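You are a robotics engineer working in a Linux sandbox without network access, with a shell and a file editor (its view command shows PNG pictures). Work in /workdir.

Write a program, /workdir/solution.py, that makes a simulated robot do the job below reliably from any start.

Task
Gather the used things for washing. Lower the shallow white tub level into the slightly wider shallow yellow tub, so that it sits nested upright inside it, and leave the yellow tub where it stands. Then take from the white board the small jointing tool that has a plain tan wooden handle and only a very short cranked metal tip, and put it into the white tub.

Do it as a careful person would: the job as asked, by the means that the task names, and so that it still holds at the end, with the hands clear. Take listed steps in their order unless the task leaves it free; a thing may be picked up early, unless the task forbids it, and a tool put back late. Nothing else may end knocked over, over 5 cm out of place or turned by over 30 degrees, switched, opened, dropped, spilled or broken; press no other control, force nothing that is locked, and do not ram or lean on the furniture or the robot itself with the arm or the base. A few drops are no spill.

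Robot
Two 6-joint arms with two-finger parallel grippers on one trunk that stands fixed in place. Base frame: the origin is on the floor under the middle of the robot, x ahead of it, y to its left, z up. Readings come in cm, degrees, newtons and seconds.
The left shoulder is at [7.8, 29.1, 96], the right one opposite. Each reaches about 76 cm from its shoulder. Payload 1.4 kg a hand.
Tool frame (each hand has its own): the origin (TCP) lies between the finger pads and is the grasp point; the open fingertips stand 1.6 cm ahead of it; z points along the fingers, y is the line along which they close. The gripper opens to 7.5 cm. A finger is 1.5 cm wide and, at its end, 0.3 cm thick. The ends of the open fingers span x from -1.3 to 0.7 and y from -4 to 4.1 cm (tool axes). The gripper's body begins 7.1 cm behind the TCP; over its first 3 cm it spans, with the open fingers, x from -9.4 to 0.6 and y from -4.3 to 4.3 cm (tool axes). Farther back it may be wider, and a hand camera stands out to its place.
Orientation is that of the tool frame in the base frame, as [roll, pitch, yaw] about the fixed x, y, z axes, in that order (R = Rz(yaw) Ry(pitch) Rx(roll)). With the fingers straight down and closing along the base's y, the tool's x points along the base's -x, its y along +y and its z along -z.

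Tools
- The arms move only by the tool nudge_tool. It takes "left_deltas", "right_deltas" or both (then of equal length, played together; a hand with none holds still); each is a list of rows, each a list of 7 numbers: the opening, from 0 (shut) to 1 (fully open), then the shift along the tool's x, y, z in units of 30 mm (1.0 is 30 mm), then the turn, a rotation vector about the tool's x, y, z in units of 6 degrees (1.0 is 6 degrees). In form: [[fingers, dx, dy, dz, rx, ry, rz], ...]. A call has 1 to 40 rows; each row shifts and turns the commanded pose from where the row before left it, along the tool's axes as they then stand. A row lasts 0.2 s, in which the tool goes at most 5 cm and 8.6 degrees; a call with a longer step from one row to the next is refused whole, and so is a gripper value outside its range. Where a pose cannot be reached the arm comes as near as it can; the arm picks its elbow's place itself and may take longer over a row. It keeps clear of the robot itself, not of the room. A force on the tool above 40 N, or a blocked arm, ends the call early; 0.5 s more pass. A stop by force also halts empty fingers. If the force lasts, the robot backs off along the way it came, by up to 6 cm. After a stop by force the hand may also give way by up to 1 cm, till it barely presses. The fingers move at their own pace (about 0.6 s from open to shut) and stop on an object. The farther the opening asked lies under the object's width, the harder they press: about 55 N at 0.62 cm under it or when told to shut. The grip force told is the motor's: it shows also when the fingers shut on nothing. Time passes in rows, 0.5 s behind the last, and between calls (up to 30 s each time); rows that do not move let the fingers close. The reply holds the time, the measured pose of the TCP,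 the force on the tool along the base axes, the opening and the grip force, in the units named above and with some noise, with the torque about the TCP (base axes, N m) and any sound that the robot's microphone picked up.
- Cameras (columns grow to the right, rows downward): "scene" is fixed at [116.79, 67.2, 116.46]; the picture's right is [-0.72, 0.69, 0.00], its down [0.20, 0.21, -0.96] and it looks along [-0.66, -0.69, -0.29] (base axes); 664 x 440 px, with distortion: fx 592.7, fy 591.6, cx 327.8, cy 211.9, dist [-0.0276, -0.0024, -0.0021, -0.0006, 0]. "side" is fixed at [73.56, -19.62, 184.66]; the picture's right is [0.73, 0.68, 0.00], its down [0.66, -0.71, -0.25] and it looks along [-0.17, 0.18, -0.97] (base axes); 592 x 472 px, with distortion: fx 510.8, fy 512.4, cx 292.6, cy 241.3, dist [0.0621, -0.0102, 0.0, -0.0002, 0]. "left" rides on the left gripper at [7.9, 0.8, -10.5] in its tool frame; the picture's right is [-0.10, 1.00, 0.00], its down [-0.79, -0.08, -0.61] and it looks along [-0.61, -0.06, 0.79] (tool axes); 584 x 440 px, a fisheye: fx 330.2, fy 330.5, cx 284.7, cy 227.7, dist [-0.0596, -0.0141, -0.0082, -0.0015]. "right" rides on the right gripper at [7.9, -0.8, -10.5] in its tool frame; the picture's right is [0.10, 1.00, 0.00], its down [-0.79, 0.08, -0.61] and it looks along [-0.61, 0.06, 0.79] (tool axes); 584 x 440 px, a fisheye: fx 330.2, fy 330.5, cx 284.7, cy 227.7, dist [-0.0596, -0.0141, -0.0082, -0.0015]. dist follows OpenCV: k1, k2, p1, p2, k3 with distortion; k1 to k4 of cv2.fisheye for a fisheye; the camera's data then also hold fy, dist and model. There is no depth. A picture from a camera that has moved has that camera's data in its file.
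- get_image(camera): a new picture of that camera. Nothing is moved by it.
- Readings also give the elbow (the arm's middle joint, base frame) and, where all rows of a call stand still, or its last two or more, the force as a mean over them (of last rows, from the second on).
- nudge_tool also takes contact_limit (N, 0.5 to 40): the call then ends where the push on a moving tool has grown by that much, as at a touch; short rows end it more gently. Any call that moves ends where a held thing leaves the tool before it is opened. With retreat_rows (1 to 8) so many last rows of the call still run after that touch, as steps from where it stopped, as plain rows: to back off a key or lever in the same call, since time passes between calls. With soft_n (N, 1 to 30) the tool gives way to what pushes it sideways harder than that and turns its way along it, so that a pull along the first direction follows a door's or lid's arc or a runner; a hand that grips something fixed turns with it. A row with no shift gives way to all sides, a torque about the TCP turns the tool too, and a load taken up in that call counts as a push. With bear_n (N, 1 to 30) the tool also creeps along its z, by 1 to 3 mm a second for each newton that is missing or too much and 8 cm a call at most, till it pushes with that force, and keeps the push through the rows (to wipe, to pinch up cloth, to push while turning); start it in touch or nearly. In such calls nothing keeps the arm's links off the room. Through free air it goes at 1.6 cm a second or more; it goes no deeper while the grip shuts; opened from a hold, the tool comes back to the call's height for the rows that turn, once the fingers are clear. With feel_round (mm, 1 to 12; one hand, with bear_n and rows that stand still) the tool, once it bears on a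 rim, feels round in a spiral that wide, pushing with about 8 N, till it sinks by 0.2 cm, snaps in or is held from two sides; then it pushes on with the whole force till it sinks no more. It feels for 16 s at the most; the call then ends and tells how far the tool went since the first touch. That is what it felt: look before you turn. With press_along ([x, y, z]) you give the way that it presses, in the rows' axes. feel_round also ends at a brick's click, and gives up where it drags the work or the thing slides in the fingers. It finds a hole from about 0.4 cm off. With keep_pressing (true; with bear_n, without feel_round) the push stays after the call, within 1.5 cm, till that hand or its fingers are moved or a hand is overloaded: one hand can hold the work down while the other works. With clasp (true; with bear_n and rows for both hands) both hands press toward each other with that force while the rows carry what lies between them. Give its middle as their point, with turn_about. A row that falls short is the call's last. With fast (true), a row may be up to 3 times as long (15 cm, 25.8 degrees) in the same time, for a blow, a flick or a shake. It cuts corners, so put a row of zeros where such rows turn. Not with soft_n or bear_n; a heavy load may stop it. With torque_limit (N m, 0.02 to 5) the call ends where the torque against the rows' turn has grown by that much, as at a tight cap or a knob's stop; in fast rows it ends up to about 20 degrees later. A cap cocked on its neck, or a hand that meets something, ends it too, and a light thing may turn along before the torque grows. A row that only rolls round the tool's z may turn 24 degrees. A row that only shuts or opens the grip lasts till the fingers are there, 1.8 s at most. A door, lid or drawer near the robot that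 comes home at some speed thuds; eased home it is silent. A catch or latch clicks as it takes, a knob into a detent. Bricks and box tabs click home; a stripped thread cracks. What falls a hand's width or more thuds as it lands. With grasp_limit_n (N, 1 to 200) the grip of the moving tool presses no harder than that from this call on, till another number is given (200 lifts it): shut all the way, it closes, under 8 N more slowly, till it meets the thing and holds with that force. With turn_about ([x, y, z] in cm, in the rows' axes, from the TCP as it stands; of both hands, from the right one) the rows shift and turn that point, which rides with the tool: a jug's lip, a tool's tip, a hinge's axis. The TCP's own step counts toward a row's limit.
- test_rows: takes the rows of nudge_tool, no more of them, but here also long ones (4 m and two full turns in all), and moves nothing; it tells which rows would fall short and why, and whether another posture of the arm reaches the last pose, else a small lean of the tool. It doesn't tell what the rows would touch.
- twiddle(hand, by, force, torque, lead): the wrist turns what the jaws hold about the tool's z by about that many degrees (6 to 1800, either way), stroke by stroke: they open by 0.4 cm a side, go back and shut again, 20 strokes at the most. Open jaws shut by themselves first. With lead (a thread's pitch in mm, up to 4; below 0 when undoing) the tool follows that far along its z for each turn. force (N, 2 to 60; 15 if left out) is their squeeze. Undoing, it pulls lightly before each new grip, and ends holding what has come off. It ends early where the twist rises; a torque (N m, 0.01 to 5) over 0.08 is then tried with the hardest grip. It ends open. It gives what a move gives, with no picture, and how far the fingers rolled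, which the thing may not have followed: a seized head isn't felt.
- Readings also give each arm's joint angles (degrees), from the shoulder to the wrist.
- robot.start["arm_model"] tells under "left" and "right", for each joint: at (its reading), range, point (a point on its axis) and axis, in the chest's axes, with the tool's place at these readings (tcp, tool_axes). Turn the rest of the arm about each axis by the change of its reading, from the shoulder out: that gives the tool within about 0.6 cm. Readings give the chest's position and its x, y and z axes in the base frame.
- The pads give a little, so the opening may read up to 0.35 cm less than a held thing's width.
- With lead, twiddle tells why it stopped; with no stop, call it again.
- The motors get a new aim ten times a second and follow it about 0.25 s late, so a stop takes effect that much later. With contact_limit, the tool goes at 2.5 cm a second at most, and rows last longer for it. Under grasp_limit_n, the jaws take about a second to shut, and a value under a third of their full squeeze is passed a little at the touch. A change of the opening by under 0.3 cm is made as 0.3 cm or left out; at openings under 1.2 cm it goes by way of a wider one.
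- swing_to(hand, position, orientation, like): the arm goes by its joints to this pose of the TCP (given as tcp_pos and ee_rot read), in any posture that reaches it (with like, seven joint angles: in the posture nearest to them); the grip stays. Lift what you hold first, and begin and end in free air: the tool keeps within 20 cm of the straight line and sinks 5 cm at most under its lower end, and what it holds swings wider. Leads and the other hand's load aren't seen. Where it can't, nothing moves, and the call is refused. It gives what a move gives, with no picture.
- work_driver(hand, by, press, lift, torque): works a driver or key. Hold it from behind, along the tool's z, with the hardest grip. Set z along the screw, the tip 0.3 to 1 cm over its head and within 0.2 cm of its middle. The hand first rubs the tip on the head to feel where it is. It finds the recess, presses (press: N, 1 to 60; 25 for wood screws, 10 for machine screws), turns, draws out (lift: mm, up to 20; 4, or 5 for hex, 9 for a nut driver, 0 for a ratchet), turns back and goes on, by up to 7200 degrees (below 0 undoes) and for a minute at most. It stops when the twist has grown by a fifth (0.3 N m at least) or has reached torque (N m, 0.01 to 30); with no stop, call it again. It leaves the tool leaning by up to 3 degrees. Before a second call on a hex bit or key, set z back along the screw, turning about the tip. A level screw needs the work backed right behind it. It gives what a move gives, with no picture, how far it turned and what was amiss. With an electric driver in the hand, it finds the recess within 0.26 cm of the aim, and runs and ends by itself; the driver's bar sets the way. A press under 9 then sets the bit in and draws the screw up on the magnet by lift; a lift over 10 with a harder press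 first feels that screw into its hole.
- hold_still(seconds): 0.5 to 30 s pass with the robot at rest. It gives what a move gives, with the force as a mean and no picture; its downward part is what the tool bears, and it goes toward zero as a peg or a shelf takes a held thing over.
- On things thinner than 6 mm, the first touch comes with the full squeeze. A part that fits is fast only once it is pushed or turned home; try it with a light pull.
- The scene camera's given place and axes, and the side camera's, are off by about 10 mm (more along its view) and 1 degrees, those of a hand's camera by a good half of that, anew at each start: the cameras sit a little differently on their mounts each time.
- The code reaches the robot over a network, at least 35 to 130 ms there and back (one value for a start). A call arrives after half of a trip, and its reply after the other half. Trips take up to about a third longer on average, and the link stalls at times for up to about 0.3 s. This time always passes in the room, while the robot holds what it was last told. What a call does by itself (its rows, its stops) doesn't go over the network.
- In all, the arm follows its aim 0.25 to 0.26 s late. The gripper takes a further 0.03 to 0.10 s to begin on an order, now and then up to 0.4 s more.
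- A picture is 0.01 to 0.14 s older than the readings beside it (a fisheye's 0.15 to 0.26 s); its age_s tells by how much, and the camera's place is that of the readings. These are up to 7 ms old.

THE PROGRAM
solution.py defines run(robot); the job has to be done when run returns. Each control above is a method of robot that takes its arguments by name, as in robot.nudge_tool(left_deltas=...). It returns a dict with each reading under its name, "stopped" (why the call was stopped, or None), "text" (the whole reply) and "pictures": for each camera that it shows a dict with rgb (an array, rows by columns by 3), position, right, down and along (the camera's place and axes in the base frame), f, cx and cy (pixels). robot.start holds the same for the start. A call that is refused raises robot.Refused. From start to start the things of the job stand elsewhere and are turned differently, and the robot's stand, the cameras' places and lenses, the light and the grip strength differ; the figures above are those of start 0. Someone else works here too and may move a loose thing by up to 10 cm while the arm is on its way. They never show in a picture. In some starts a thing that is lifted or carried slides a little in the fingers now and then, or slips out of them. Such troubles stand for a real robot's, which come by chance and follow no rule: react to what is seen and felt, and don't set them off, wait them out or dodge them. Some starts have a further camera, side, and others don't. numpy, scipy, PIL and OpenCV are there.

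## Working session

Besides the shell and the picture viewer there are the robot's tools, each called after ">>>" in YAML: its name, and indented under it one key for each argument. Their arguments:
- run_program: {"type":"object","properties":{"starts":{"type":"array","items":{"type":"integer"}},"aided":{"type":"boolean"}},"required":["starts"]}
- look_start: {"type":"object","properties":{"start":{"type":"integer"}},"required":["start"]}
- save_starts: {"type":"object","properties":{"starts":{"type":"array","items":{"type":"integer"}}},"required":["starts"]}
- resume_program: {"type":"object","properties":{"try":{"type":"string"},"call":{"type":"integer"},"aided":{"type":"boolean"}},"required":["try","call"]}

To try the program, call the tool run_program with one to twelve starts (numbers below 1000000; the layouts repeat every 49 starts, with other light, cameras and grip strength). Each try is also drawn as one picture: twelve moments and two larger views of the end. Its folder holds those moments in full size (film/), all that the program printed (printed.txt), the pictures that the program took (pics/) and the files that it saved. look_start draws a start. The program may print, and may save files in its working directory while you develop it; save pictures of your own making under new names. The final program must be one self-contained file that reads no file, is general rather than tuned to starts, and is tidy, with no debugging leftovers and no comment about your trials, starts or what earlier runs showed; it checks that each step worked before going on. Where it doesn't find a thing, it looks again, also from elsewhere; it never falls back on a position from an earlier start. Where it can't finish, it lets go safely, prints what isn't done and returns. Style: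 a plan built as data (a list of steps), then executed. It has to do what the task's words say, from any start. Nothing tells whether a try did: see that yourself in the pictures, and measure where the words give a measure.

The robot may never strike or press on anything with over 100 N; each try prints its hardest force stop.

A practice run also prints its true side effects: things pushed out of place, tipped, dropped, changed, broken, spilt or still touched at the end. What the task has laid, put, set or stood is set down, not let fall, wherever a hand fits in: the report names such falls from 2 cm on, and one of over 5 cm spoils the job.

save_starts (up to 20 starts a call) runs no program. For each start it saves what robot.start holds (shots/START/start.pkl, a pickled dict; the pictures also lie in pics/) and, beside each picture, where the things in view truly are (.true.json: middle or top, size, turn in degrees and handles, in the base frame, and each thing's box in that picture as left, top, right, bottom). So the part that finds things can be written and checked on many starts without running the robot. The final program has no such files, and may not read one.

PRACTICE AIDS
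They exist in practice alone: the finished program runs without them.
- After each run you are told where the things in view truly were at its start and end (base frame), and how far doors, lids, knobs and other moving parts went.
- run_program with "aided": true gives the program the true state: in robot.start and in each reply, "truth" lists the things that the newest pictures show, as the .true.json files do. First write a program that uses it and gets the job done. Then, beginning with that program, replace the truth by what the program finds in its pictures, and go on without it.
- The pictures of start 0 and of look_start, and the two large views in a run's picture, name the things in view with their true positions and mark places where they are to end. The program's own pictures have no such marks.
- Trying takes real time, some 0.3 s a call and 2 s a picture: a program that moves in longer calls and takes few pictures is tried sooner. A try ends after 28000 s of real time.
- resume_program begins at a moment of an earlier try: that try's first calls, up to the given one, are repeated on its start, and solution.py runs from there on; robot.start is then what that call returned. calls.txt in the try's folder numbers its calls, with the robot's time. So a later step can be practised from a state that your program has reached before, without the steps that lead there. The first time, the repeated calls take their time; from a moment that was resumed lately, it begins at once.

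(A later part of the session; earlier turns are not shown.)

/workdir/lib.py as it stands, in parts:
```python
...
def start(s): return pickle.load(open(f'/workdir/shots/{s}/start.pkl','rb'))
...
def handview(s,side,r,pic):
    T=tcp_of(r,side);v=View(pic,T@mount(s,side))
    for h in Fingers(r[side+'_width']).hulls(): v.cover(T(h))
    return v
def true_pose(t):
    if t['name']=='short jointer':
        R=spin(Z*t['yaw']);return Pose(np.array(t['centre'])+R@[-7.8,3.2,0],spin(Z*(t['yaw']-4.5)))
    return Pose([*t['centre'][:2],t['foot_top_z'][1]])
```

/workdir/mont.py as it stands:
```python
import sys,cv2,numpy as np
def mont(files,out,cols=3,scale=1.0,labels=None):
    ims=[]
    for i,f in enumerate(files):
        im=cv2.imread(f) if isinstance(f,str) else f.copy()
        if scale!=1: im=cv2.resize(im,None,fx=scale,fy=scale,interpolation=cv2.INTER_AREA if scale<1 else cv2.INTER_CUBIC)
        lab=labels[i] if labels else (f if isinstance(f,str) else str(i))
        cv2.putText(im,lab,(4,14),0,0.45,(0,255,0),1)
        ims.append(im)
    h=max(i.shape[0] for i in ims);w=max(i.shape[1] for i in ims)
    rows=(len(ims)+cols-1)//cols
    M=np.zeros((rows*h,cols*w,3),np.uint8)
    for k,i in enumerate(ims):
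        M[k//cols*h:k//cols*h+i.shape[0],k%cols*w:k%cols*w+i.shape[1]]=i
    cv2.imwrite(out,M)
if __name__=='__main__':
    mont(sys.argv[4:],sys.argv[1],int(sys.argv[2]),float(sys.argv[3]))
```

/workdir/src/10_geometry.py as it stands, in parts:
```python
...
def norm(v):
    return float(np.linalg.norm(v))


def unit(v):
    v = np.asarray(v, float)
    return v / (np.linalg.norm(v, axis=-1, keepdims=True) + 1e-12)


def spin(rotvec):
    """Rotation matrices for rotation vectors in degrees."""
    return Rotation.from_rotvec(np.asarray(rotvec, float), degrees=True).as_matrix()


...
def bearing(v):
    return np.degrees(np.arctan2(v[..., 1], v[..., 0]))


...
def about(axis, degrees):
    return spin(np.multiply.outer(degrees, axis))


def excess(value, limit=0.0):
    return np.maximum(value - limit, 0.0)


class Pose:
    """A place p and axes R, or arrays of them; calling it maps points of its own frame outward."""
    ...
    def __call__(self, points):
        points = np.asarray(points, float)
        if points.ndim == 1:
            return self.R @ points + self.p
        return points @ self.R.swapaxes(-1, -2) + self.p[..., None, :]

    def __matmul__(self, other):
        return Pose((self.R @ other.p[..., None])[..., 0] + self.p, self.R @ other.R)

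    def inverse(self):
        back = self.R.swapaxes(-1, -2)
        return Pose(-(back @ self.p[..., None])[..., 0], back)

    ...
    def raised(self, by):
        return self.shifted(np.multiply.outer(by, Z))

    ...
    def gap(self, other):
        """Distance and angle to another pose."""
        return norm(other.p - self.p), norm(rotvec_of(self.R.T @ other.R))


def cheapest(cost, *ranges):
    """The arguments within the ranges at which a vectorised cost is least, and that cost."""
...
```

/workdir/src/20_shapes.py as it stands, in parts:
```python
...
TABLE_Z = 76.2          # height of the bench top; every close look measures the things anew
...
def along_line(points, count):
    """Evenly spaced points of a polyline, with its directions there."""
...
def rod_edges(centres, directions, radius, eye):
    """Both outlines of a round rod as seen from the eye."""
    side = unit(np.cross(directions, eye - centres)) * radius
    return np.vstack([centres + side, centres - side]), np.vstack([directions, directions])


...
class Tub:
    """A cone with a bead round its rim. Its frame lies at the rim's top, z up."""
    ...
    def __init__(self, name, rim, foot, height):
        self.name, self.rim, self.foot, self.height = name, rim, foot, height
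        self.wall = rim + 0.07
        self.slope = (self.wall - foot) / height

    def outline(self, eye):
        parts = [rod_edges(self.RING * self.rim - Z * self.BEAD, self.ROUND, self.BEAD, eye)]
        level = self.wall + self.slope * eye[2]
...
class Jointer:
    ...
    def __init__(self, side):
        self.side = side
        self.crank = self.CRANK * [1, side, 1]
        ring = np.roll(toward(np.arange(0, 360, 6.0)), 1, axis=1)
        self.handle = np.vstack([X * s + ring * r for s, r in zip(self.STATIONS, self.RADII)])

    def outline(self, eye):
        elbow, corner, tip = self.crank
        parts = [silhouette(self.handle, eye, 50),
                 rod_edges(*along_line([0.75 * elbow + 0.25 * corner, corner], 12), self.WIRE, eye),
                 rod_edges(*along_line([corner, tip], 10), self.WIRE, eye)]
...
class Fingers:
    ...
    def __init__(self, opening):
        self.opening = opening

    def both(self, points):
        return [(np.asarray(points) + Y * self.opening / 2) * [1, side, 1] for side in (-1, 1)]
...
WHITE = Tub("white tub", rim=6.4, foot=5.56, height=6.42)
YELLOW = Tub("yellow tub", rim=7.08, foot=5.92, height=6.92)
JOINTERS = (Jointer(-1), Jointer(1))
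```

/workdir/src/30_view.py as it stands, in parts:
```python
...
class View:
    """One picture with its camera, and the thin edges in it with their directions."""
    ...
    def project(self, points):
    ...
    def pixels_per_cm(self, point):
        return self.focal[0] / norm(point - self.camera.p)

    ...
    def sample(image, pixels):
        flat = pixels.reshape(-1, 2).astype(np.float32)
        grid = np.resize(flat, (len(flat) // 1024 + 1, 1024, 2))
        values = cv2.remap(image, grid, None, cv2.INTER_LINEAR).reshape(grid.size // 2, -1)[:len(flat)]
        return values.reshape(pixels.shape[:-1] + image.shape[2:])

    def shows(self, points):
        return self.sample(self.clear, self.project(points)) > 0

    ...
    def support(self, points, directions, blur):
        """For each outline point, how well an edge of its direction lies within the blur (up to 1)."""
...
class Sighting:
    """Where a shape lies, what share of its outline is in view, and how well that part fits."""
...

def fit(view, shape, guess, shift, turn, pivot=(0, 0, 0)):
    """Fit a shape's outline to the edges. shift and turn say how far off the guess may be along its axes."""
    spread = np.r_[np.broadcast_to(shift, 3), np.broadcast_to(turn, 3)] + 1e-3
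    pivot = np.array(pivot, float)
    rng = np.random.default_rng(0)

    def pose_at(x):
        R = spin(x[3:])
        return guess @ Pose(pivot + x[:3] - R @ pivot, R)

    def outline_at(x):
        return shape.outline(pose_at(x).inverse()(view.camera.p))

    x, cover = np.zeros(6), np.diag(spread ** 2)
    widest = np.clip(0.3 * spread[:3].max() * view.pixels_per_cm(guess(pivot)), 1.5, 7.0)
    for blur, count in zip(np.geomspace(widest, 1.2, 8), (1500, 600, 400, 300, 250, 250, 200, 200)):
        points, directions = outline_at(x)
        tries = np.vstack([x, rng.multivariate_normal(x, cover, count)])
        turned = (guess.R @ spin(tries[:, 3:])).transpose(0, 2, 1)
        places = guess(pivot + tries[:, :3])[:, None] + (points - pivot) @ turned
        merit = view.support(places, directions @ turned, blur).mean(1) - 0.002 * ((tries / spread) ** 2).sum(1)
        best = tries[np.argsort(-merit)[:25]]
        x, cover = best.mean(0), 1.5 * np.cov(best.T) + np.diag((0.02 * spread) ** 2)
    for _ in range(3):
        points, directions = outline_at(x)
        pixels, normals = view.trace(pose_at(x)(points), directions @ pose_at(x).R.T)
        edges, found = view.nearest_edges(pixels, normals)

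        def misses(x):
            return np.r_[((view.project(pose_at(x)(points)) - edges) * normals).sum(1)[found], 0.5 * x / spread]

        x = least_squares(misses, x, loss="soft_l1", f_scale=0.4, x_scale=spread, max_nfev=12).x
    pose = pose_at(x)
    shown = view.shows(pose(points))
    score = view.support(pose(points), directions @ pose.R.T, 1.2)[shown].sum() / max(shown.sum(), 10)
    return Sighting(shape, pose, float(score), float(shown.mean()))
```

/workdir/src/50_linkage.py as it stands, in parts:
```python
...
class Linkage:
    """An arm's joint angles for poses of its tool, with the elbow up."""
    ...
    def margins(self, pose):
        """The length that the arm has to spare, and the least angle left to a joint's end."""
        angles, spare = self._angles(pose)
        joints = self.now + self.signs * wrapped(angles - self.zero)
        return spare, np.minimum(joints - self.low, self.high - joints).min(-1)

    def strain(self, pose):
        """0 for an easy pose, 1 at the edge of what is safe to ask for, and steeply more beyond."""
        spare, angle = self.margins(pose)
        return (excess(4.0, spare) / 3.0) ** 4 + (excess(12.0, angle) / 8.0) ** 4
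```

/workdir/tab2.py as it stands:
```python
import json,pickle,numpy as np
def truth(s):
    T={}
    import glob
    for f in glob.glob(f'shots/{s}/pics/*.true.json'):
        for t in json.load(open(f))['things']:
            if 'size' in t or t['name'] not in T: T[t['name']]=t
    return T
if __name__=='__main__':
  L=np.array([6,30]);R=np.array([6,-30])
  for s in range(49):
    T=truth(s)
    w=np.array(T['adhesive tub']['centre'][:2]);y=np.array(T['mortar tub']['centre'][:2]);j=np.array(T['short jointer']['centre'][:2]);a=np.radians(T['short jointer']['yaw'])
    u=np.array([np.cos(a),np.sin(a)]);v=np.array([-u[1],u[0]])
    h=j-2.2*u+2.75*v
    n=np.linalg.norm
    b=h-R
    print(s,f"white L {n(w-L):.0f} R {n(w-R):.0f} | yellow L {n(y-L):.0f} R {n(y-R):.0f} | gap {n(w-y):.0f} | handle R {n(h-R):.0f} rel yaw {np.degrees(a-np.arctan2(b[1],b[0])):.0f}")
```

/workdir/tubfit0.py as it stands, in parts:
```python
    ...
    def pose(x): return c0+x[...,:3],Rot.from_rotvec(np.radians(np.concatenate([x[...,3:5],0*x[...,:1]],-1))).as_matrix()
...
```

```bash
cd /workdir; cat > t4.py <<'E'
from lib import *
np.set_printoptions(precision=1,suppress=True,linewidth=170)
J=JOINTERS[0]
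s_=np.linspace(.8,10.6,12)
JB=np.vstack([np.c_[s_,0*s_,0*s_,np.interp(s_,J.STATIONS,J.RADII)],np.c_[np.vstack([along_line(J.crank,6)[0],J.crank]),np.full(9,.2)]])
F=np.array([[.2,.15,1.4,.25],[.15,.3,.2,.35],[.1,.4,-1.1,.45],[0,.7,-2.5,.7],[-.3,1,-4,1],[-.6,1.2,-5.5,1.3],[-.3,.1,1.4,.25],[-1.3,.2,.3,.3],[-2.4,.25,-.8,.35],[-3.5,.3,-2,.4],[-4.5,.4,-3.2,.5]])
def hand(w):
    return np.vstack([(F+[0,w/2,0,0])*[1,k,1,1] for k in(-1,1)]+[[[x,y,-8.6,1.6] for x in(-1,-4.4,-7.8) for y in(-4,0,4)],[[9,0,-11.9,2.4],[-4.4,0,-14,4],[-4.4,0,-20,4]]])
def lift(pose,B,margin):
    c=pose(B[:,:3]);rad=B[:,3];r=np.hypot(c[...,0],c[...,1]);a=rad+margin
    off=excess(np.maximum(6.13-r,r-7.35))
    need=np.where(off<a,np.sqrt(excess(a*a-off*off))-margin,np.where(r<6.13,np.maximum(-6.15+rad,(r+a-6.13)/.14),-7+rad+1.5))
    return (need-c[...,2]).max(-1)
COM=np.array([6.4,-.4,0])
def lie(head,pitch,roll,x,y):
    H=about(Z,head);R=H@about(Y,pitch)@about(X,-roll)
    return Pose((H@np.stack([x,y,0*x],-1)[...,None])[...,0]-R@COM,R)
def c0(pitch,roll,x,y):
    return lift(lie(0*x,pitch,roll,x,y),JB,0)
for roll in range(-90,100,15):
    x,c=cheapest(c0,(0,80),(roll,roll+.01),(-5,3),(-5,5));print(roll,x,round(c,2))
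REST=cheapest(c0,(20,80),(-90,90),(-5,3),(-5,5));print(REST);REST=REST[1]
def grip(s,th,be):
    R=about(X,be)@about(Y,-th)@FINGERS_DOWN
    adv=(.9-.45*abs(np.sin(np.radians(th))))/np.cos(np.radians(th))
    return Pose(np.multiply.outer(s,X)+R[...,2]*(adv-1.6)[...,None],R)
for s in range(49):
    T=truth(s);d=start(s);L=Linkage(d['arm_model']['right'],np.array(d['chest position']))
    j=true_pose(T['short jointer']);tub=Pose([*T['mortar tub']['centre'][:2],83.3])
    D=norm((tub.p-L.base)[:2])
    if D<60 and s not in(23,26,32,46): continue
    def cost(s,th,be,head,pitch,roll,x,y,info=False):
        G=grip(s,th,be);p=lie(head,pitch,roll,x,y)
        h=np.maximum(lift(p,JB,.3),lift(p@G,hand(3.6),.3)+.2)
        a=L.strain(j@G)+L.strain((j@G).raised(4));P=(tub@p@G).raised(h);b=L.strain(P)+L.strain(P.raised(7))
        if info: return h-REST,a,b
        return h-REST+.3*a+.3*b+(be/20)**2*.3+((s-6)/4)**2*.3+3*excess(np.hypot(x,y),4)
    x,c=cheapest(cost,(1.5,9),(-20,45),(-25,25),(-180,180),(10,70),(-80,80),(-5,3),(-5,5))
    print(s,round(D),x,round(c,1),np.array(cost(*x[:,None],info=True)).ravel())
E
time python t4.py
```

```text
-90 [ 10.5 -90.   -3.1  -0.5] 0.31
-75 [ 10.1 -75.   -3.1   0.1] 0.34
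-60 [ 11.5 -60.   -3.1   0.6] 0.31
-45 [ 14.7 -45.   -3.    1.4] 0.22
-30 [ 19.4 -30.   -2.8   1.9] 0.08
-15 [ 25.4 -15.   -2.8   2.1] -0.08
0 [32.4  0.  -2.8  2.1] -0.21
15 [39.4 15.  -2.9  2.2] -0.33
30 [45.5 30.  -3.1  2. ] -0.43
45 [19.2 45.  -0.2  1.3] -0.53
60 [23.9 60.  -0.4  1.1] -0.91
75 [27.2 75.  -0.6  0.8] -1.17
90 [28.9 90.  -0.7  0.2] -1.31
(array([28.9, 90. , -0.7,  0.4]), -1.3136287344111872)
0 67 [  4.1  26.8  11.5 107.7  22.1  56.4  -0.9   0.4] 1.0 [0.8 0.  0. ]
3 61 [  5.4  26.4  11.8 114.2  23.4  59.2  -1.2  -0.3] 0.9 [0.8 0.  0. ]
5 65 [  5.9  34.4   8.2 117.6  19.6  48.3  -0.8   0.6] 1.0 [1. 0. 0.]
7 66 [ 4.3 43.2 10.2 89.5 21.5 53.4 -0.9  0.3] 1.0 [0.9 0.  0. ]
8 75 [ 1.5 35.4  2.4 96.2 32.7 79.6 -0.8  1.5] 1.7 [1.3 0.  0. ]
11 70 [  4.2  36.2  -0.2 102.8  24.3  54.3  -1.2  -0.2] 1.3 [1.2 0.  0.1]
15 68 [  4.1  29.7   7.8 110.1  22.   54.7  -0.9   0.3] 1.0 [0.9 0.  0.1]
18 62 [  5.8  30.7   9.7 100.5  22.2  55.9  -1.    0. ] 0.9 [0.9 0.  0. ]
21 67 [  6.   26.7   7.  126.5  20.8  52.3  -0.9   0.3] 1.0 [0.9 0.  0. ]
23 35 [  2.9  45.  -25.   90.   30.   -8.   -2.8   2.6] 2.3 [1.4 0.9 0. ]
24 60 [  4.3  32.8  11.6 109.2  21.8  55.8  -0.8   0.6] 1.0 [0.8 0.  0. ]
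26 45 [  4.8  39.  -24.2  14.5  10.   26.8  -0.7  -0.9] 2.2 [1.6 0.3 0. ]
31 64 [  5.7  28.1   9.1 106.3  22.   55.3  -1.    0. ] 0.9 [0.9 0.  0. ]
32 40 [  1.7  44.8 -25.  112.6  32.7  -2.5  -3.2   1.9] 4.0 [1.3 6.1 0. ]
37 68 [  5.4  24.5   5.1 120.   21.9  53.4  -1.2  -0.2] 1.0 [1.  0.  0.1]
39 63 [  5.6  24.2  10.8 100.4  22.2  56.3  -1.    0.2] 0.9 [0.8 0.  0. ]
40 63 [  5.8  30.4   7.6 106.1  21.8  53.8  -1.1  -0. ] 1.0 [0.9 0.  0. ]
41 72 [  3.4  34.5   0.7 120.3  27.1  59.2  -0.6   1.2] 1.5 [1.4 0.  0.1]
46 31 [  5.8  43.5 -17.8 109.3  26.3 -16.2  -3.2   1.7] 1.7 [1.4 0.2 0. ]
real	0m5.093s
user	0m4.789s
sys	0m0.432s
```

```bash
cd /workdir; sed -n '1,/^    return lift(lie/p' t4.py > t5.py; cat >> t5.py <<'E'
g=np.array(np.meshgrid(np.arange(-5,5,.1),np.arange(-4,4,.1))).reshape(2,-1)
rolls=range(-90,181,15)
print('     ',np.array(rolls)*1.)
for pitch in range(-70,71,10):
    row=[];
    for roll in rolls:
        ok=np.hypot(*g)<5
        c=c0(pitch+0*g[0],roll+0*g[0],*g)[ok];row.append(c.min())
    print('%4d '%pitch,' '.join('%5.1f'%x for x in row))
x,c=cheapest(c0,(-70,0),(-90,180),(-5,5),(-5,5));print(x,c)
for roll in(0,15,30,45,60,90):
  x,c=cheapest(c0,(-70,0),(roll,roll+.01),(-5,5),(-5,5));print(x,c)
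E
python t5.py
```

```text
      [-90. -75. -60. -45. -30. -15.   0.  15.  30.  45.  60.  75.  90. 105. 120. 135. 150. 165. 180.]
 -70    0.1   0.1   0.1   0.1   0.1   0.2   0.2   0.2   0.3   0.3   0.3   0.3   0.3   0.3   0.3   0.3   0.3   0.2   0.2
 -60   -0.4  -0.4  -0.4  -0.4  -0.3  -0.3  -0.2  -0.2  -0.1  -0.1  -0.0  -0.0  -0.0  -0.0  -0.0  -0.1  -0.1  -0.2  -0.2
 -50   -1.0  -1.0  -1.0  -1.0  -0.9  -0.8  -0.8  -0.7  -0.6  -0.6  -0.6  -0.5  -0.5  -0.5  -0.6  -0.6  -0.6  -0.7  -0.8
 -40   -1.8  -1.8  -1.7  -1.7  -1.6  -1.5  -1.5  -1.4  -1.3  -1.2  -1.2  -1.2  -1.2  -1.2  -1.2  -1.2  -1.3  -1.4  -1.5
 -30   -1.8  -1.8  -1.8  -1.9  -2.0  -1.8  -2.1  -2.2  -2.1  -2.0  -2.0  -1.9  -1.9  -1.9  -2.0  -2.0  -2.1  -2.2  -2.3
 -20   -0.9  -0.9  -0.9  -0.9  -0.9  -0.9  -1.2  -1.7  -1.5  -1.4  -1.4  -1.4  -1.4  -1.5  -1.7  -1.9  -1.8  -2.0  -2.2
 -10   -0.1  -0.0  -0.0  -0.1  -0.1  -0.0  -0.3  -0.5  -0.4  -0.4  -0.3  -0.3  -0.4  -0.4  -0.5  -0.6  -0.7  -0.8  -0.9
   0    0.7   0.7   0.8   0.8   0.7   0.7   0.7   0.4   0.5   0.6   0.6   0.6   0.6   0.5   0.5   0.4   0.3   0.2   0.0
  10    0.3   0.4   0.4   0.5   0.7   0.8   0.9   0.9   0.1   0.1  -0.0   0.0   0.0   0.1   0.0  -0.0  -0.1  -0.1   0.2
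  20    1.6   1.7   1.4   0.9   0.2   0.4   0.6   0.8   0.6  -0.4  -0.5  -0.7  -0.7  -0.7  -0.7  -0.6  -0.7   0.1   0.8
  30    2.7   2.8   2.6   2.1   1.4   0.5   0.0   0.3   0.7   0.6  -0.2  -0.8  -1.2  -1.3  -1.0  -0.5   0.2   0.6   0.4
  40    3.5   3.6   3.4   3.0   2.4   1.6   0.7  -0.3   0.0   0.4   0.6   0.4   0.1   0.0   0.2   0.6   0.4   0.1  -0.3
  50    4.1   4.2   4.0   3.7   3.1   2.5   1.7   0.9   0.1  -0.5  -0.1   0.2   0.2   0.3   0.2  -0.0  -0.4  -0.3   0.5
  60    4.4   4.4   4.3   4.0   3.6   3.1   2.5   1.9   1.3   0.7   0.2  -0.1  -0.3  -0.3  -0.2   0.0   0.4   1.0   1.6
  70    4.3   4.3   4.2   4.1   3.8   3.4   3.0   2.6   2.2   1.8   1.5   1.2   1.1   1.1   1.2   1.3   1.6   2.0   2.4
[-22.8 171.8   0.8  -0. ] -2.8435699070469074
[-30.8   0.    0.9  -1.5] -2.1980740563910532
[-26.8  15.    0.8   0.5] -2.4473211159159813
[-23.8  30.    0.7  -0.2] -2.6180246240942866
[-23.7  45.    0.7  -0.3] -2.5563125072167807
[-23.5  60.    0.7  -0.1] -2.5121254933742665
[-23.1  90.    0.7   0. ] -2.4947961101592133
```

```bash
cd /workdir; sed -n '1,/^    return lift(lie/p' t4.py > t5.py; echo "REST=-2.5" >> t5.py;  sed -n '/^def grip/,$p' t4.py | sed 's/(10,70),(-80,80),(-5,3)/(-65,-15),(-90,90),(-3,4)/; s/(1.5,9),(-20,45)/(4,10.3),(-25,45)/; s/if D<60 and s not in(23,26,32,46): continue/if 33<D<58 and s not in(23,26,32,46): continue/' >> t5.py; python t5.py
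```

```text
0 67 [  7.1  27.7   0.6  55.2 -28.5  11.3   0.9   0.1] 0.2 [0.2 0.  0. ]
3 61 [  6.5  16.6  -0.3  34.1 -28.3  12.4   0.9  -0.2] 0.2 [0.2 0.  0. ]
5 65 [  6.8  27.8  -7.7  41.  -29.    7.9   0.9  -1.1] 0.4 [0.2 0.3 0. ]
7 66 [  6.8  26.1   1.5  51.4 -28.3  11.9   0.9  -0.3] 0.2 [0.2 0.  0. ]
8 75 [ 10.1  17.2 -21.7 -26.6 -44.8 -70.9   1.   -2.4] 1.9 [1.1 0.1 0.3]
11 70 [  8.1  25.4  -1.5   0.6 -35.1 -23.7   1.3  -0.9] 0.8 [0.5 0.1 0.6]
15 68 [  7.3  29.9  -5.1  52.4 -27.9  10.2   0.9  -0.7] 0.4 [0.3 0.2 0.1]
16 59 [  6.3  16.9   0.9  22.5 -28.4  12.1   0.9  -0.3] 0.2 [0.2 0.  0. ]
18 62 [  6.4  25.1   2.2  34.3 -28.3  11.9   0.9  -0.5] 0.2 [0.2 0.  0. ]
21 67 [  6.6  24.9  -1.1  48.4 -28.5  11.3   0.9  -0.5] 0.2 [0.2 0.  0. ]
23 35 [  4.   45.  -25.   56.9 -16.5 -15.8   1.2  -1.4] 3.1 [2.1 1.8 0. ]
24 60 [  6.6  24.8   0.6  24.  -28.3  12.3   0.9  -0.5] 0.2 [0.2 0.  0. ]
26 45 [  6.8  28.1 -25.   26.2 -29.4  -4.6   1.   -1.5] 1.4 [0.6 1.3 0. ]
31 64 [  6.2  19.9   0.4  56.3 -28.4  11.7   0.9   0. ] 0.2 [0.2 0.  0. ]
32 40 [  4.   45.  -25.   91.5 -16.5 -16.5   1.3  -1.3] 5.5 [2.1 9.5 0. ]
35 60 [  6.6  22.6  -0.1  43.5 -28.4  11.8   0.9  -0.2] 0.2 [0.2 0.  0. ]
36 59 [  6.5  23.1  -2.5  33.4 -28.7  11.4   0.9  -0.6] 0.2 [0.2 0.  0. ]
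37 68 [  7.   28.1  -4.1  54.9 -28.8  10.4   0.9  -0.8] 0.3 [0.2 0.  0.2]
39 63 [  7.   19.5   0.9  46.  -28.3  12.9   0.9  -0. ] 0.2 [0.2 0.  0. ]
40 63 [  7.1  18.3  -2.3  81.9 -28.2  12.7   0.9  -0.4] 0.2 [0.2 0.  0. ]
41 72 [  9.4  22.9  -4.3  -0.  -40.6 -37.9   0.8  -1.8] 1.2 [0.9 0.  0.2]
46 31 [  6.5  25.3 -25.  109.5 -31.3  -6.2   1.1  -1.7] 1.1 [0.4 0.5 0. ]
47 58 [  6.8  24.7  -0.1  28.8 -28.5  11.6   0.9   0.1] 0.2 [0.2 0.  0. ]
```

```bash
cd /workdir; cat > t6.py <<'E'
from lib import *
np.set_printoptions(precision=1,suppress=True,linewidth=170)
for s in (23,32,26,46):
    T=truth(s);d=start(s);L=Linkage(d['arm_model']['right'],np.array(d['chest position']))
    j=true_pose(T['short jointer']);print(s,j.p,bearing(j.R[:,0]),T['mortar tub']['centre'],T['adhesive tub']['centre'])
    if s in(26,46): continue
    for s_ in(2,4,6,9):
      for psi in(0,-15):
        print('s',s_,'psi',psi,end=' ')
        for be in(-15,-25,-35,-45):
            th=np.array([0,15,30,45.])
            R=about(Z,psi)@about(X,be)@about(Y,-th)@FINGERS_DOWN
            print(be,L.margins(j@Pose(X*s_-R[...,2]*.9,R))[0],end=' ')
        print()
E
python t6.py; python mont.py my/m.png 2 1 shots/32/pics/000_side.png shots/32/pics/000_scene.png shots/23/pics/000_side.png shots/23/pics/000_scene.png
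```

```text
23 [ 71.4 -29.2  79.2] 62.50000000000001 [39.5, -18.9, 79.7] [48.6, 24.2, 79.4]
s 2 psi 0 -15 [-10.1  -6.5  -3.4  -1.1] -25 [-6.7 -2.9  0.1  2.1] -35 [-3.4  0.5  3.4  5. ] -45 [-0.5  3.4  6.2  7.4] 
s 2 psi -15 -15 [-12.1  -7.1  -2.6   1.2] -25 [-9.4 -4.2  0.3  3.8] -35 [-6.9 -1.6  2.8  6. ] -45 [-4.6  0.8  5.   7.9] 
s 4 psi 0 -15 [-11.3  -7.6  -4.3  -1.8] -25 [-7.9 -4.  -0.8  1.4] -35 [-4.7 -0.7  2.4  4.2] -45 [-1.9  2.2  5.1  6.5] 
s 4 psi -15 -15 [-13.3  -8.2  -3.6   0.4] -25 [-10.7  -5.4  -0.8   2.9] -35 [-8.3 -2.8  1.7  5. ] -45 [-6.  -0.5  3.8  6.8] 
s 6 psi 0 -15 [-12.6  -8.6  -5.3  -2.6] -25 [-9.2 -5.1 -1.8  0.5] -35 [-6.1 -1.9  1.3  3.3] -45 [-3.3  1.   4.   5.6] 
s 6 psi -15 -15 [-14.6  -9.4  -4.6  -0.5] -25 [-12.   -6.6  -1.9   1.9] -35 [-9.6 -4.1  0.5  4. ] -45 [-7.5 -1.9  2.6  5.7] 
s 9 psi 0 -15 [-14.5 -10.4  -6.8  -3.9] -25 [-11.2  -6.9  -3.4  -0.9] -35 [-8.2 -3.8 -0.4  1.8] -45 [-5.4 -1.   2.2  4. ] 
s 9 psi -15 -15 [-16.5 -11.2  -6.2  -2. ] -25 [-14.1  -8.5  -3.6   0.3] -35 [-11.8  -6.1  -1.3   2.3] -45 [-9.7 -4.   0.7  4. ] 
32 [ 71.4 -39.2  79.2] 62.50000000000001 [38.8, -6.3, 79.7] [53.3, 26.2, 79.4]
s 2 psi 0 -15 [-9.4 -6.7 -4.6 -3.3] -25 [-5.6 -2.8 -0.8  0.3] -35 [-2.1  0.9  2.8  3.5] -45 [1.1 4.1 5.9 6.2] 
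s 2 psi -15 -15 [-11.3  -7.1  -3.4  -0.3] -25 [-8.2 -3.7 -0.1  2.6] -35 [-5.2 -0.6  2.9  5.3] -45 [-2.5  2.1  5.5  7.5] 
s 4 psi 0 -15 [-10.4  -7.5  -5.2  -3.7] -25 [-6.6 -3.6 -1.4 -0.2] -35 [-3.1  0.1  2.1  3. ] -45 [-0.   3.2  5.1  5.6] 
s 4 psi -15 -15 [-12.3  -7.9  -4.   -0.8] -25 [-9.2 -4.6 -0.8  2.1] -35 [-6.3 -1.6  2.1  4.6] -45 [-3.7  1.1  4.6  6.8] 
s 6 psi 0 -15 [-11.3  -8.3  -5.8  -4.1] -25 [-7.7 -4.4 -2.1 -0.7] -35 [-4.2 -0.9  1.4  2.4] -45 [-1.1  2.2  4.3  5. ] 
s 6 psi -15 -15 [-13.3  -8.7  -4.7  -1.4] -25 [-10.2  -5.5  -1.6   1.4] -35 [-7.4 -2.6  1.3  3.9] -45 [-4.9 -0.   3.7  6. ] 
s 9 psi 0 -15 [-12.9  -9.6  -6.9  -4.9] -25 [-9.3 -5.8 -3.2 -1.5] -35 [-5.9 -2.3  0.2  1.5] -45 [-2.9  0.7  3.1  4. ] 
s 9 psi -15 -15 [-14.8 -10.1  -5.9  -2.3] -25 [-11.9  -7.   -2.9   0.4] -35 [-9.2 -4.2 -0.1  2.8] -45 [-6.8 -1.7  2.2  4.7] 
26 [ 66.4 -44.2  79.2] 62.50000000000001 [46.6, -10.6, 79.7] [45.6, 28.6, 79.4]
46 [ 66.4 -34.2  79.2] 62.50000000000001 [34.7, -17.4, 79.7] [43.6, 18.2, 79.4]
```

View /workdir/my/m.png

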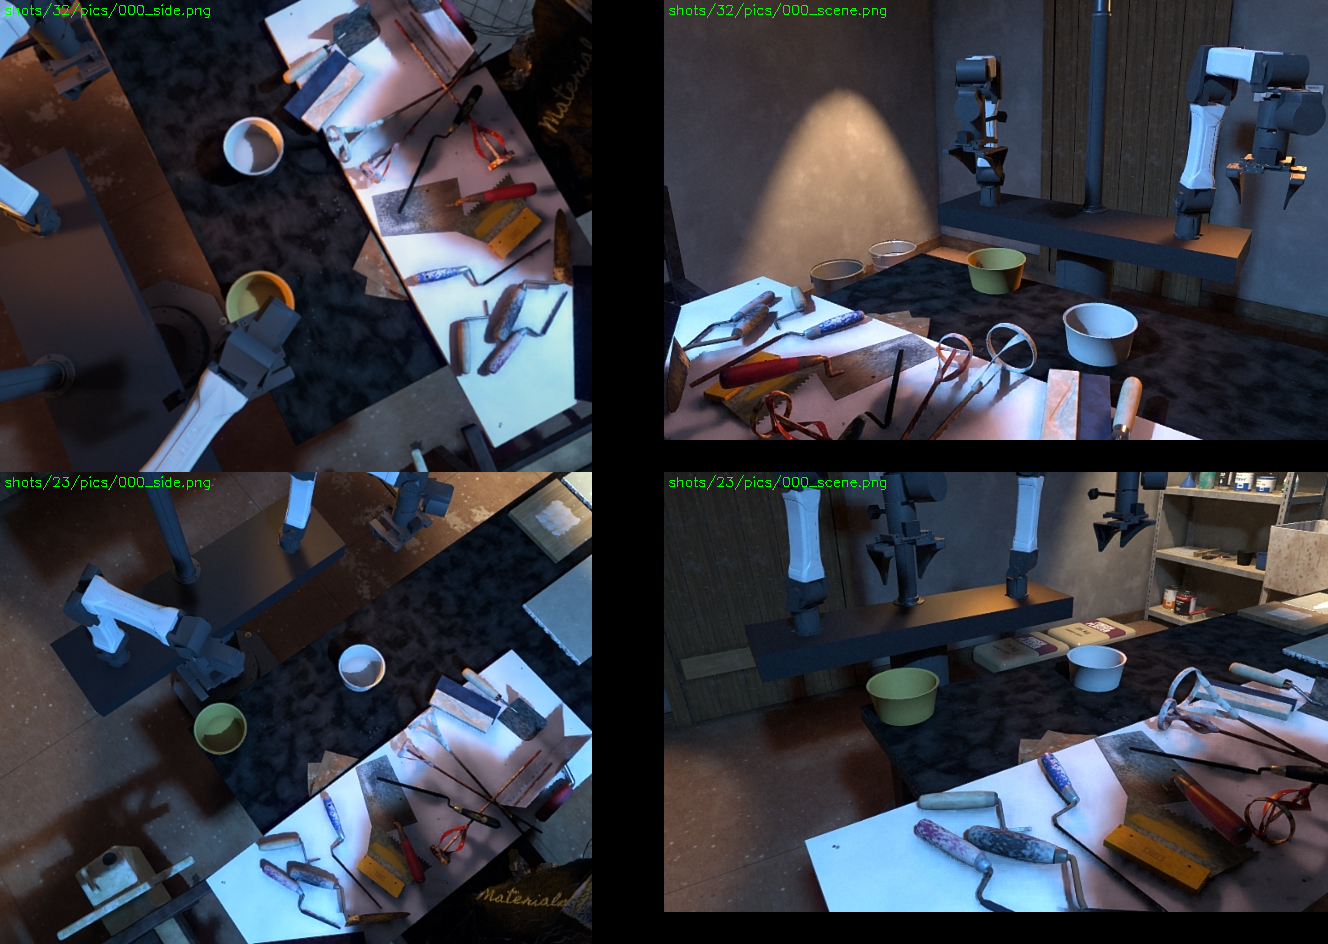

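```bash
cd /workdir; python mont.py my/m.png 4 0.7 $(for s in 1 2 3 4 5 6 7 8 9 10 11 12 13 14 15 16; do echo shots/$s/pics/000_scene.png; done); python - <<'E'
import cv2,numpy as np
a=cv2.imread('/workdir/my/m.png');cv2.imwrite('/workdir/my/m.png',(255*(a/255.)**.6).astype(np.uint8))
E
```

```text
(no output)
```

View /workdir/my/m.png

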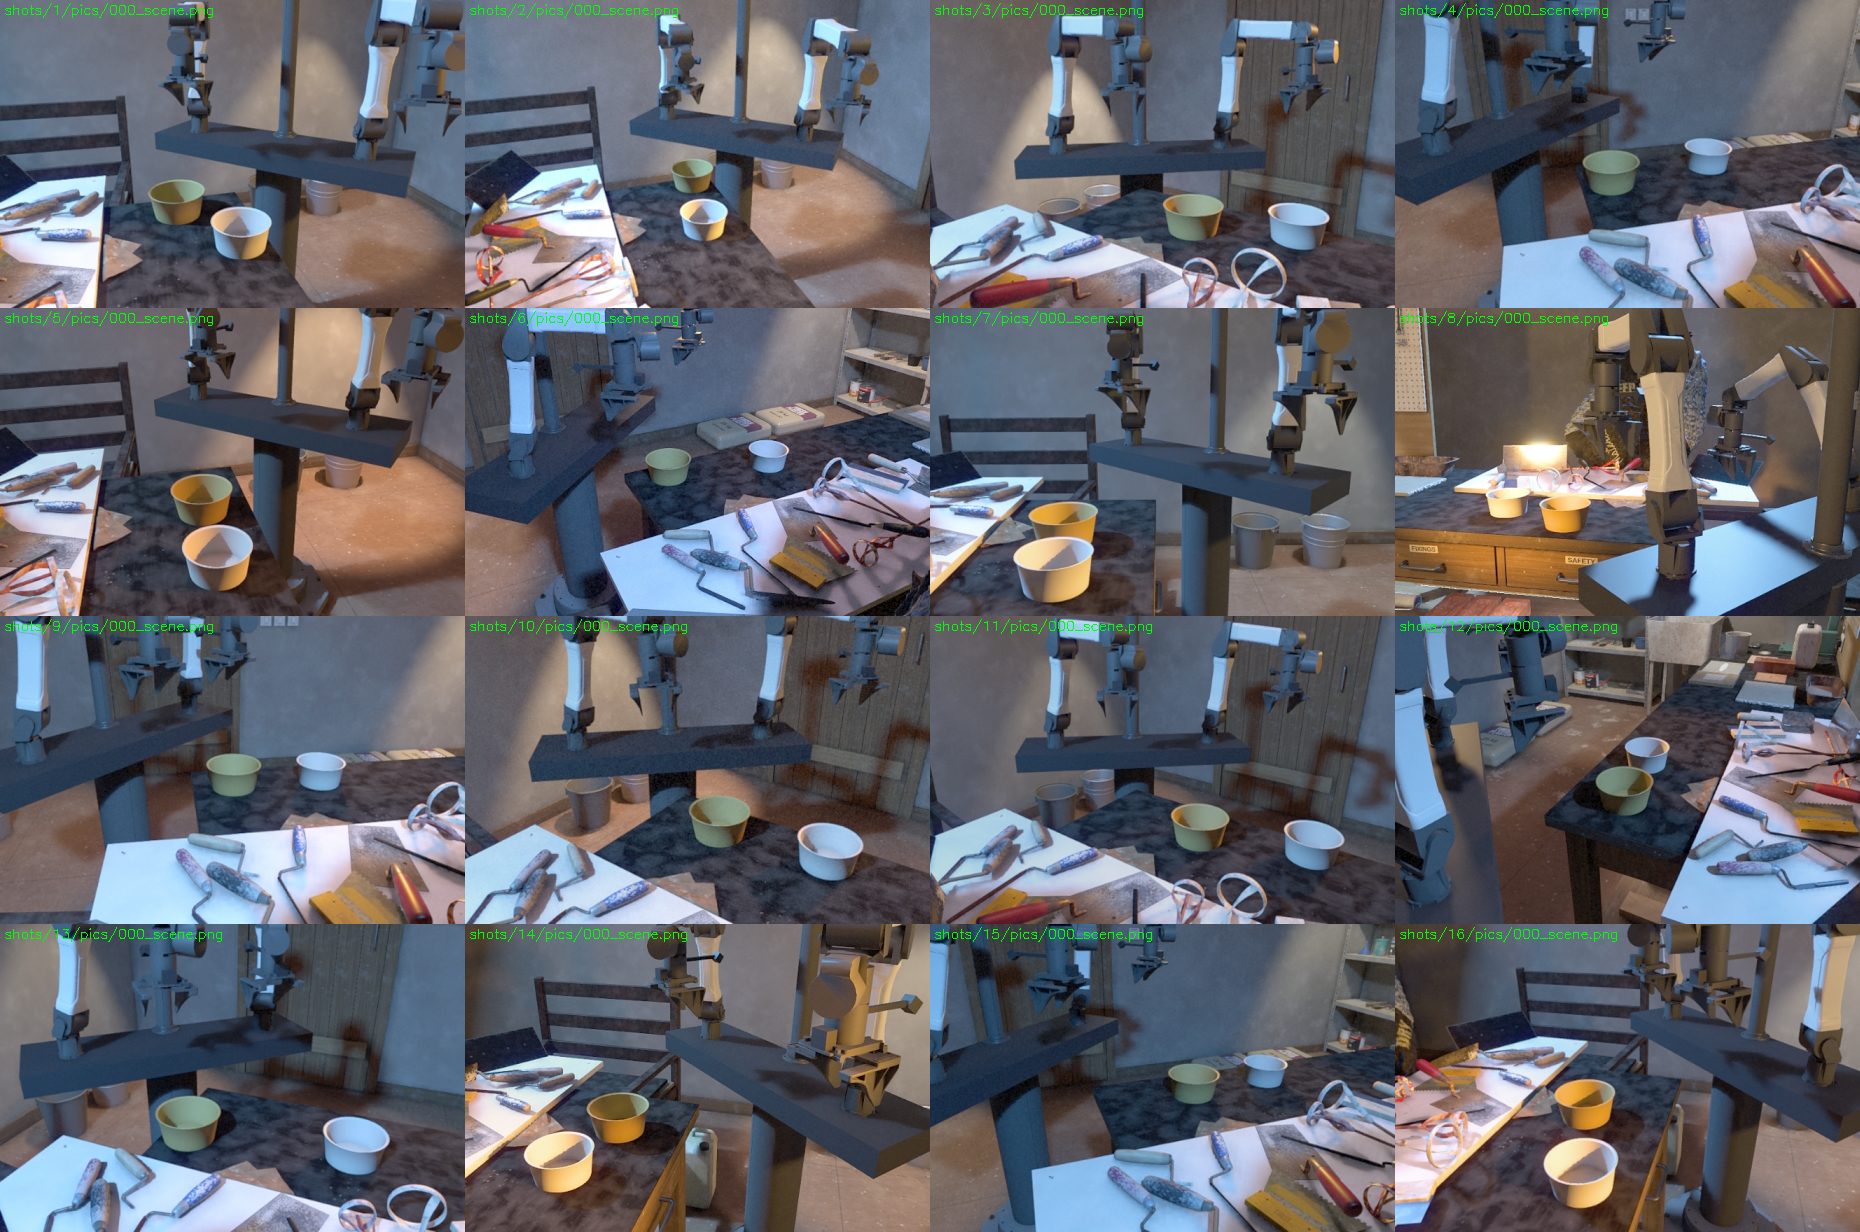

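```bash
cd /workdir; python - <<'E'
s=open('src/20_shapes.py').read()
s=s.replace('''    side = unit(np.cross(directions, eye - centres)) * radius
    return np.vstack([centres + side, centres - side]), np.vstack([directions, directions])''','''    side = unit(np.cross(directions, eye - centres)) * np.reshape(radius, (-1, 1))
    return np.concatenate([centres + side, centres - side], -2), np.concatenate([directions, directions], -2)''')
s=s.replace('''        self.slope = (self.wall - foot) / height
''','''        self.slope = (self.wall - foot) / height
        self.middle = np.zeros(3)
        self.rods = self.RING[::3] * rim - Z * self.BEAD, self.ROUND[::3], self.BEAD
''')
s=s.replace('''        self.handle = np.vstack([X * s + ring * r for s, r in zip(self.STATIONS, self.RADII)])
''','''        self.handle = np.vstack([X * s + ring * r for s, r in zip(self.STATIONS, self.RADII)])
        self.middle = np.array([6.4, 0.0, 0.0])
        axis, wire = along_line([X * 0.7, X * 10.7], 8), along_line(self.crank, 7)
        radii = np.r_[np.interp(axis[0][:, 0], self.STATIONS, self.RADII), np.full(7, self.WIRE)]
        self.rods = np.vstack([axis[0], wire[0]]), np.vstack([axis[1], wire[1]]), radii
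''')
open('src/20_shapes.py','w').write(s)
s=open('src/30_view.py').read()
a=s.index('    def pose_at(x):');b=s.index('    def outline_at')
s=s[:a]+'''    def pose_at(x):
        R = spin(x[..., 3:])
        return guess @ Pose(pivot + x[..., :3] - R @ pivot, R)

'''+s[b:]
s=s.replace('''        turned = (guess.R @ spin(tries[:, 3:])).transpose(0, 2, 1)
        places = guess(pivot + tries[:, :3])[:, None] + (points - pivot) @ turned
        merit = view.support(places, directions @ turned, blur).mean(1) - 0.002 * ((tries / spread) ** 2).sum(1)
''','''        poses = pose_at(tries)
        merit = view.support(poses(points), poses.turn(directions), blur).mean(1) - 0.002 * ((tries / spread) ** 2).sum(1)
''').replace("directions @ pose_at(x).R.T","pose_at(x).turn(directions)").replace("directions @ pose.R.T","pose.turn(directions)")
s=s.replace("def fit(view, shape, guess, shift, turn, pivot=(0, 0, 0)):","def fit(view, shape, guess, shift, turn):").replace("pivot = np.array(pivot, float)","pivot = shape.middle")
open('src/30_view.py','w').write(s)
s=open('src/10_geometry.py').read()
s=s.replace('''    def __matmul__(self, other):''','''    def __getitem__(self, index):
        return Pose(self.p[index], self.R[index] if self.R.ndim > 2 else self.R)

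    def turn(self, directions):
        return directions @ self.R.swapaxes(-1, -2)

    def __matmul__(self, other):''').replace("return points @ self.R.swapaxes(-1, -2) + self.p[..., None, :]","return self.turn(points) + self.p[..., None, :]")
open('src/10_geometry.py','w').write(s)
s=open('src/20_shapes.py').read()
s=s.replace('''        self.opening = opening
''','''        self.opening = opening
        self.middle = np.zeros(3)
''')
open('src/20_shapes.py','w').write(s)
E
cat > src/40_finding.py <<'E'
# ---------------------------------------------------------------- finding things in a picture

def rods_support(view, poses, rods, blur):
    centres, directions, radii = rods
    directions = np.broadcast_to(poses.turn(directions), poses.p.shape[:-1] + directions.shape)
    return view.support(*rod_edges(poses(centres), directions, radii, view.camera.p), blur).mean(-1)


def peaks(places, merits, apart, count):
    """Indices of the best places, each some way from the better ones."""
    left, kept = np.argsort(-merits)[:200 * count], []
    while len(left) and len(kept) < count:
        kept.append(left[0])
        left = left[np.linalg.norm(places[left] - places[left[0]], axis=1) > apart]
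    return kept


def level_grid(view, centre, radius, step):
    """The places in view on a level disc, and the blur that suits their spacing."""
    ticks = np.arange(-radius, radius + step, step)
    offsets = np.stack(np.meshgrid(ticks, ticks, [0.0]), -1).reshape(-1, 3)
    places = centre + offsets[np.linalg.norm(offsets, axis=1) <= radius]
    return places[view.shows(places)], np.clip(0.5 * step * view.pixels_per_cm(centre), 1.5, 7.0)


def blueness(view, pose):
    """Blue over green inside a tub: about 1 for a white one, far less for a yellow one."""
    spots = pose(np.vstack([Tub.RING[::4] * r - Z * 0.7 for r in (1.5, 3.0, 4.5)]))
    colours = view.sample(view.rgb, view.project(spots))[view.shows(spots)] + 1.0
    return float(np.median(colours[:, 2] / colours[:, 1])) if len(colours) else np.nan


def find_tubs(view, tub, centre, radius):
    places, blur = level_grid(view, centre, radius, 0.6)
    if not len(places):
        return []
    merits = rods_support(view, Pose(places), tub.rods, blur)
    guesses = [Pose(places[i]) for i in peaks(places, merits, 3.0, 12)]
    return [fit(view, tub, guess, 0.7, (2.5, 2.5, 0)) for guess in guesses[:5]]


def mottling(view, pose):
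    """How much a handle's brightness varies from spot to spot along it."""
    eye = pose.inverse()(view.camera.p)
    facing = np.degrees(np.arctan2(eye[2], eye[1]))
    spots = pose(np.array([[X * s + about(X, facing + a) @ Y * 1.2 for s in np.arange(1.5, 10.0, 0.4)]
                           for a in (-30, -10, 10, 30)]))
    shade, shown = view.sample(view.shade, view.project(spots)) + 0.03, view.shows(spots)
    bumps = abs(shade[:, 1:-1] * 2 / (shade[:, :-2] + shade[:, 2:]) - 1).mean(-1)
    bumps = bumps[shown[:, :-2] & shown[:, 2:]]
    return float(np.percentile(bumps, 65)) if len(bumps) else np.nan


def find_jointers(view, centre, radius):
    """First any bar as thick as the handle, then each way in which the crank may stand out from it."""
    places, blur = level_grid(view, centre, radius, 0.6)
    if not len(places):
        return []
    headings = np.arange(0, 180, 10.0)
    bar = along_line([-X * 5, X * 5], 5) + (1.22,)
    merits = np.array([rods_support(view, Pose(places, about(Z, a)), bar, blur) for a in headings])
    bars = peaks(places, merits.max(0), 1.3, 60)
    along, across, turn = np.reshape(np.meshgrid(np.arange(-7.4, -3.9, 0.55), [-0.3, 0, 0.3],
                                                 np.add.outer([0, 180], np.arange(-8, 9, 4.0))), (3, -1))
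    variants = Pose(R=about(Z, turn)) @ Pose(np.c_[along, across, 0 * along])
    guesses = []
    for i in bars:
        poses = Pose(places[i], about(Z, headings[merits[:, i].argmax()])) @ variants
        for shape in JOINTERS:
            merit = rods_support(view, poses, shape.rods, 0.8 * blur)
            guesses.append(Sighting(shape, poses[merit.argmax()], merit.max()))
    marks = np.array([np.r_[g.pose.p, g.pose(g.shape.crank[2])] for g in guesses])
    best = [guesses[i] for i in peaks(marks, np.array([g.score for g in guesses]), 2.5, 6)]
    return [fit(view, g.shape, g.pose, (0.6, 0.5, 0.3), 2.5) for g in best]


E
sed -i 's/fit(v,Fingers(d\[side+._width.\]),T,.6,.4)/fit(v,Fingers(d[side+"_width"]),T,.6,.4)/' lib.py
cat > t7.py <<'E'
from lib import *
from multiprocessing import Pool
cv2.setNumThreads(1)
def one(s):
    d=start(s);T=truth(s);out=[]
    for cam in('side','scene','left','right'):
        if cam not in d['pictures']: continue
        v=handview(s,cam,d,d['pictures'][cam]) if cam in('left','right') else View(d['pictures'][cam])
        for tub,name in((WHITE,'adhesive tub'),(YELLOW,'mortar tub')):
            t=time.time();F=find_tubs(v,tub,np.array([55,0,TABLE_Z+tub.height]),55);t=time.time()-t
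            g=true_pose(T[name])
            for k,f in enumerate(F): out.append((s,cam,tub.name,k,f.score,f.seen,blueness(v,f.pose),f.pose.p-g.p,t,f.pose.p,f.pose.R))
        t=time.time();F=find_jointers(v,np.array([55,-10,79.2]),55);t=time.time()-t;g=true_pose(T['short jointer'])
        for k,f in enumerate(F): out.append((s,cam,'j%d'%f.shape.side,k,f.score,f.seen,mottling(v,f.pose),f.pose(X*6)-g(X*6),t,f.pose.p,f.pose.R,g.gap(f.pose)[1]))
    return out
if __name__=='__main__':
    with Pool(2) as p: R=sum(p.map(one,range(int(sys.argv[1]),int(sys.argv[2]))),[])
    pickle.dump(R,open('my/find.pkl','wb'))
E
export OMP_NUM_THREADS=1 OPENBLAS_NUM_THREADS=1; time python t7.py 0 30
```

```text
real	9m11.409s
user	14m18.304s
sys	2m30.756s
```

```bash
cd /workdir; cat > t8.py <<'E'
from lib import *
import matplotlib;matplotlib.use('Agg');import matplotlib.pyplot as P
R=pickle.load(open('my/find.pkl','rb'))
fig,A=P.subplots(3,4,figsize=(18,12))
for c,cam in enumerate(('side','scene','left','right')):
    for r,n in enumerate(('white','yellow','j')):
        X_=[x for x in R if x[1]==cam and x[2].startswith(n)]
        ok=np.array([norm(x[7])<5 and (n!='j' or x[11]<25 and x[2]=='j-1') for x in X_])
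        a=A[r,c];a.scatter([x[4] for x in X_],[x[6] for x in X_],c=np.where(ok,'g','r'),s=[40*x[5]**3 for x in X_]);a.set_title('%s %s found %d t %.1f'%(cam,n,len({x[0] for x,o in zip(X_,ok) if o}),np.mean([x[8] for x in X_])));a.set_xlim(0,1);a.set_ylim(0,.15 if n=='j' else 2);a.grid()
P.tight_layout();P.savefig('my/m.png')
E
python t8.py
```

```text
Traceback (most recent call last):
  File "/workdir/t8.py", line 2, in <module>
    import matplotlib;matplotlib.use('Agg');import matplotlib.pyplot as P
    ^^^^^^^^^^^^^^^^^
ModuleNotFoundError: No module named 'matplotlib'
```

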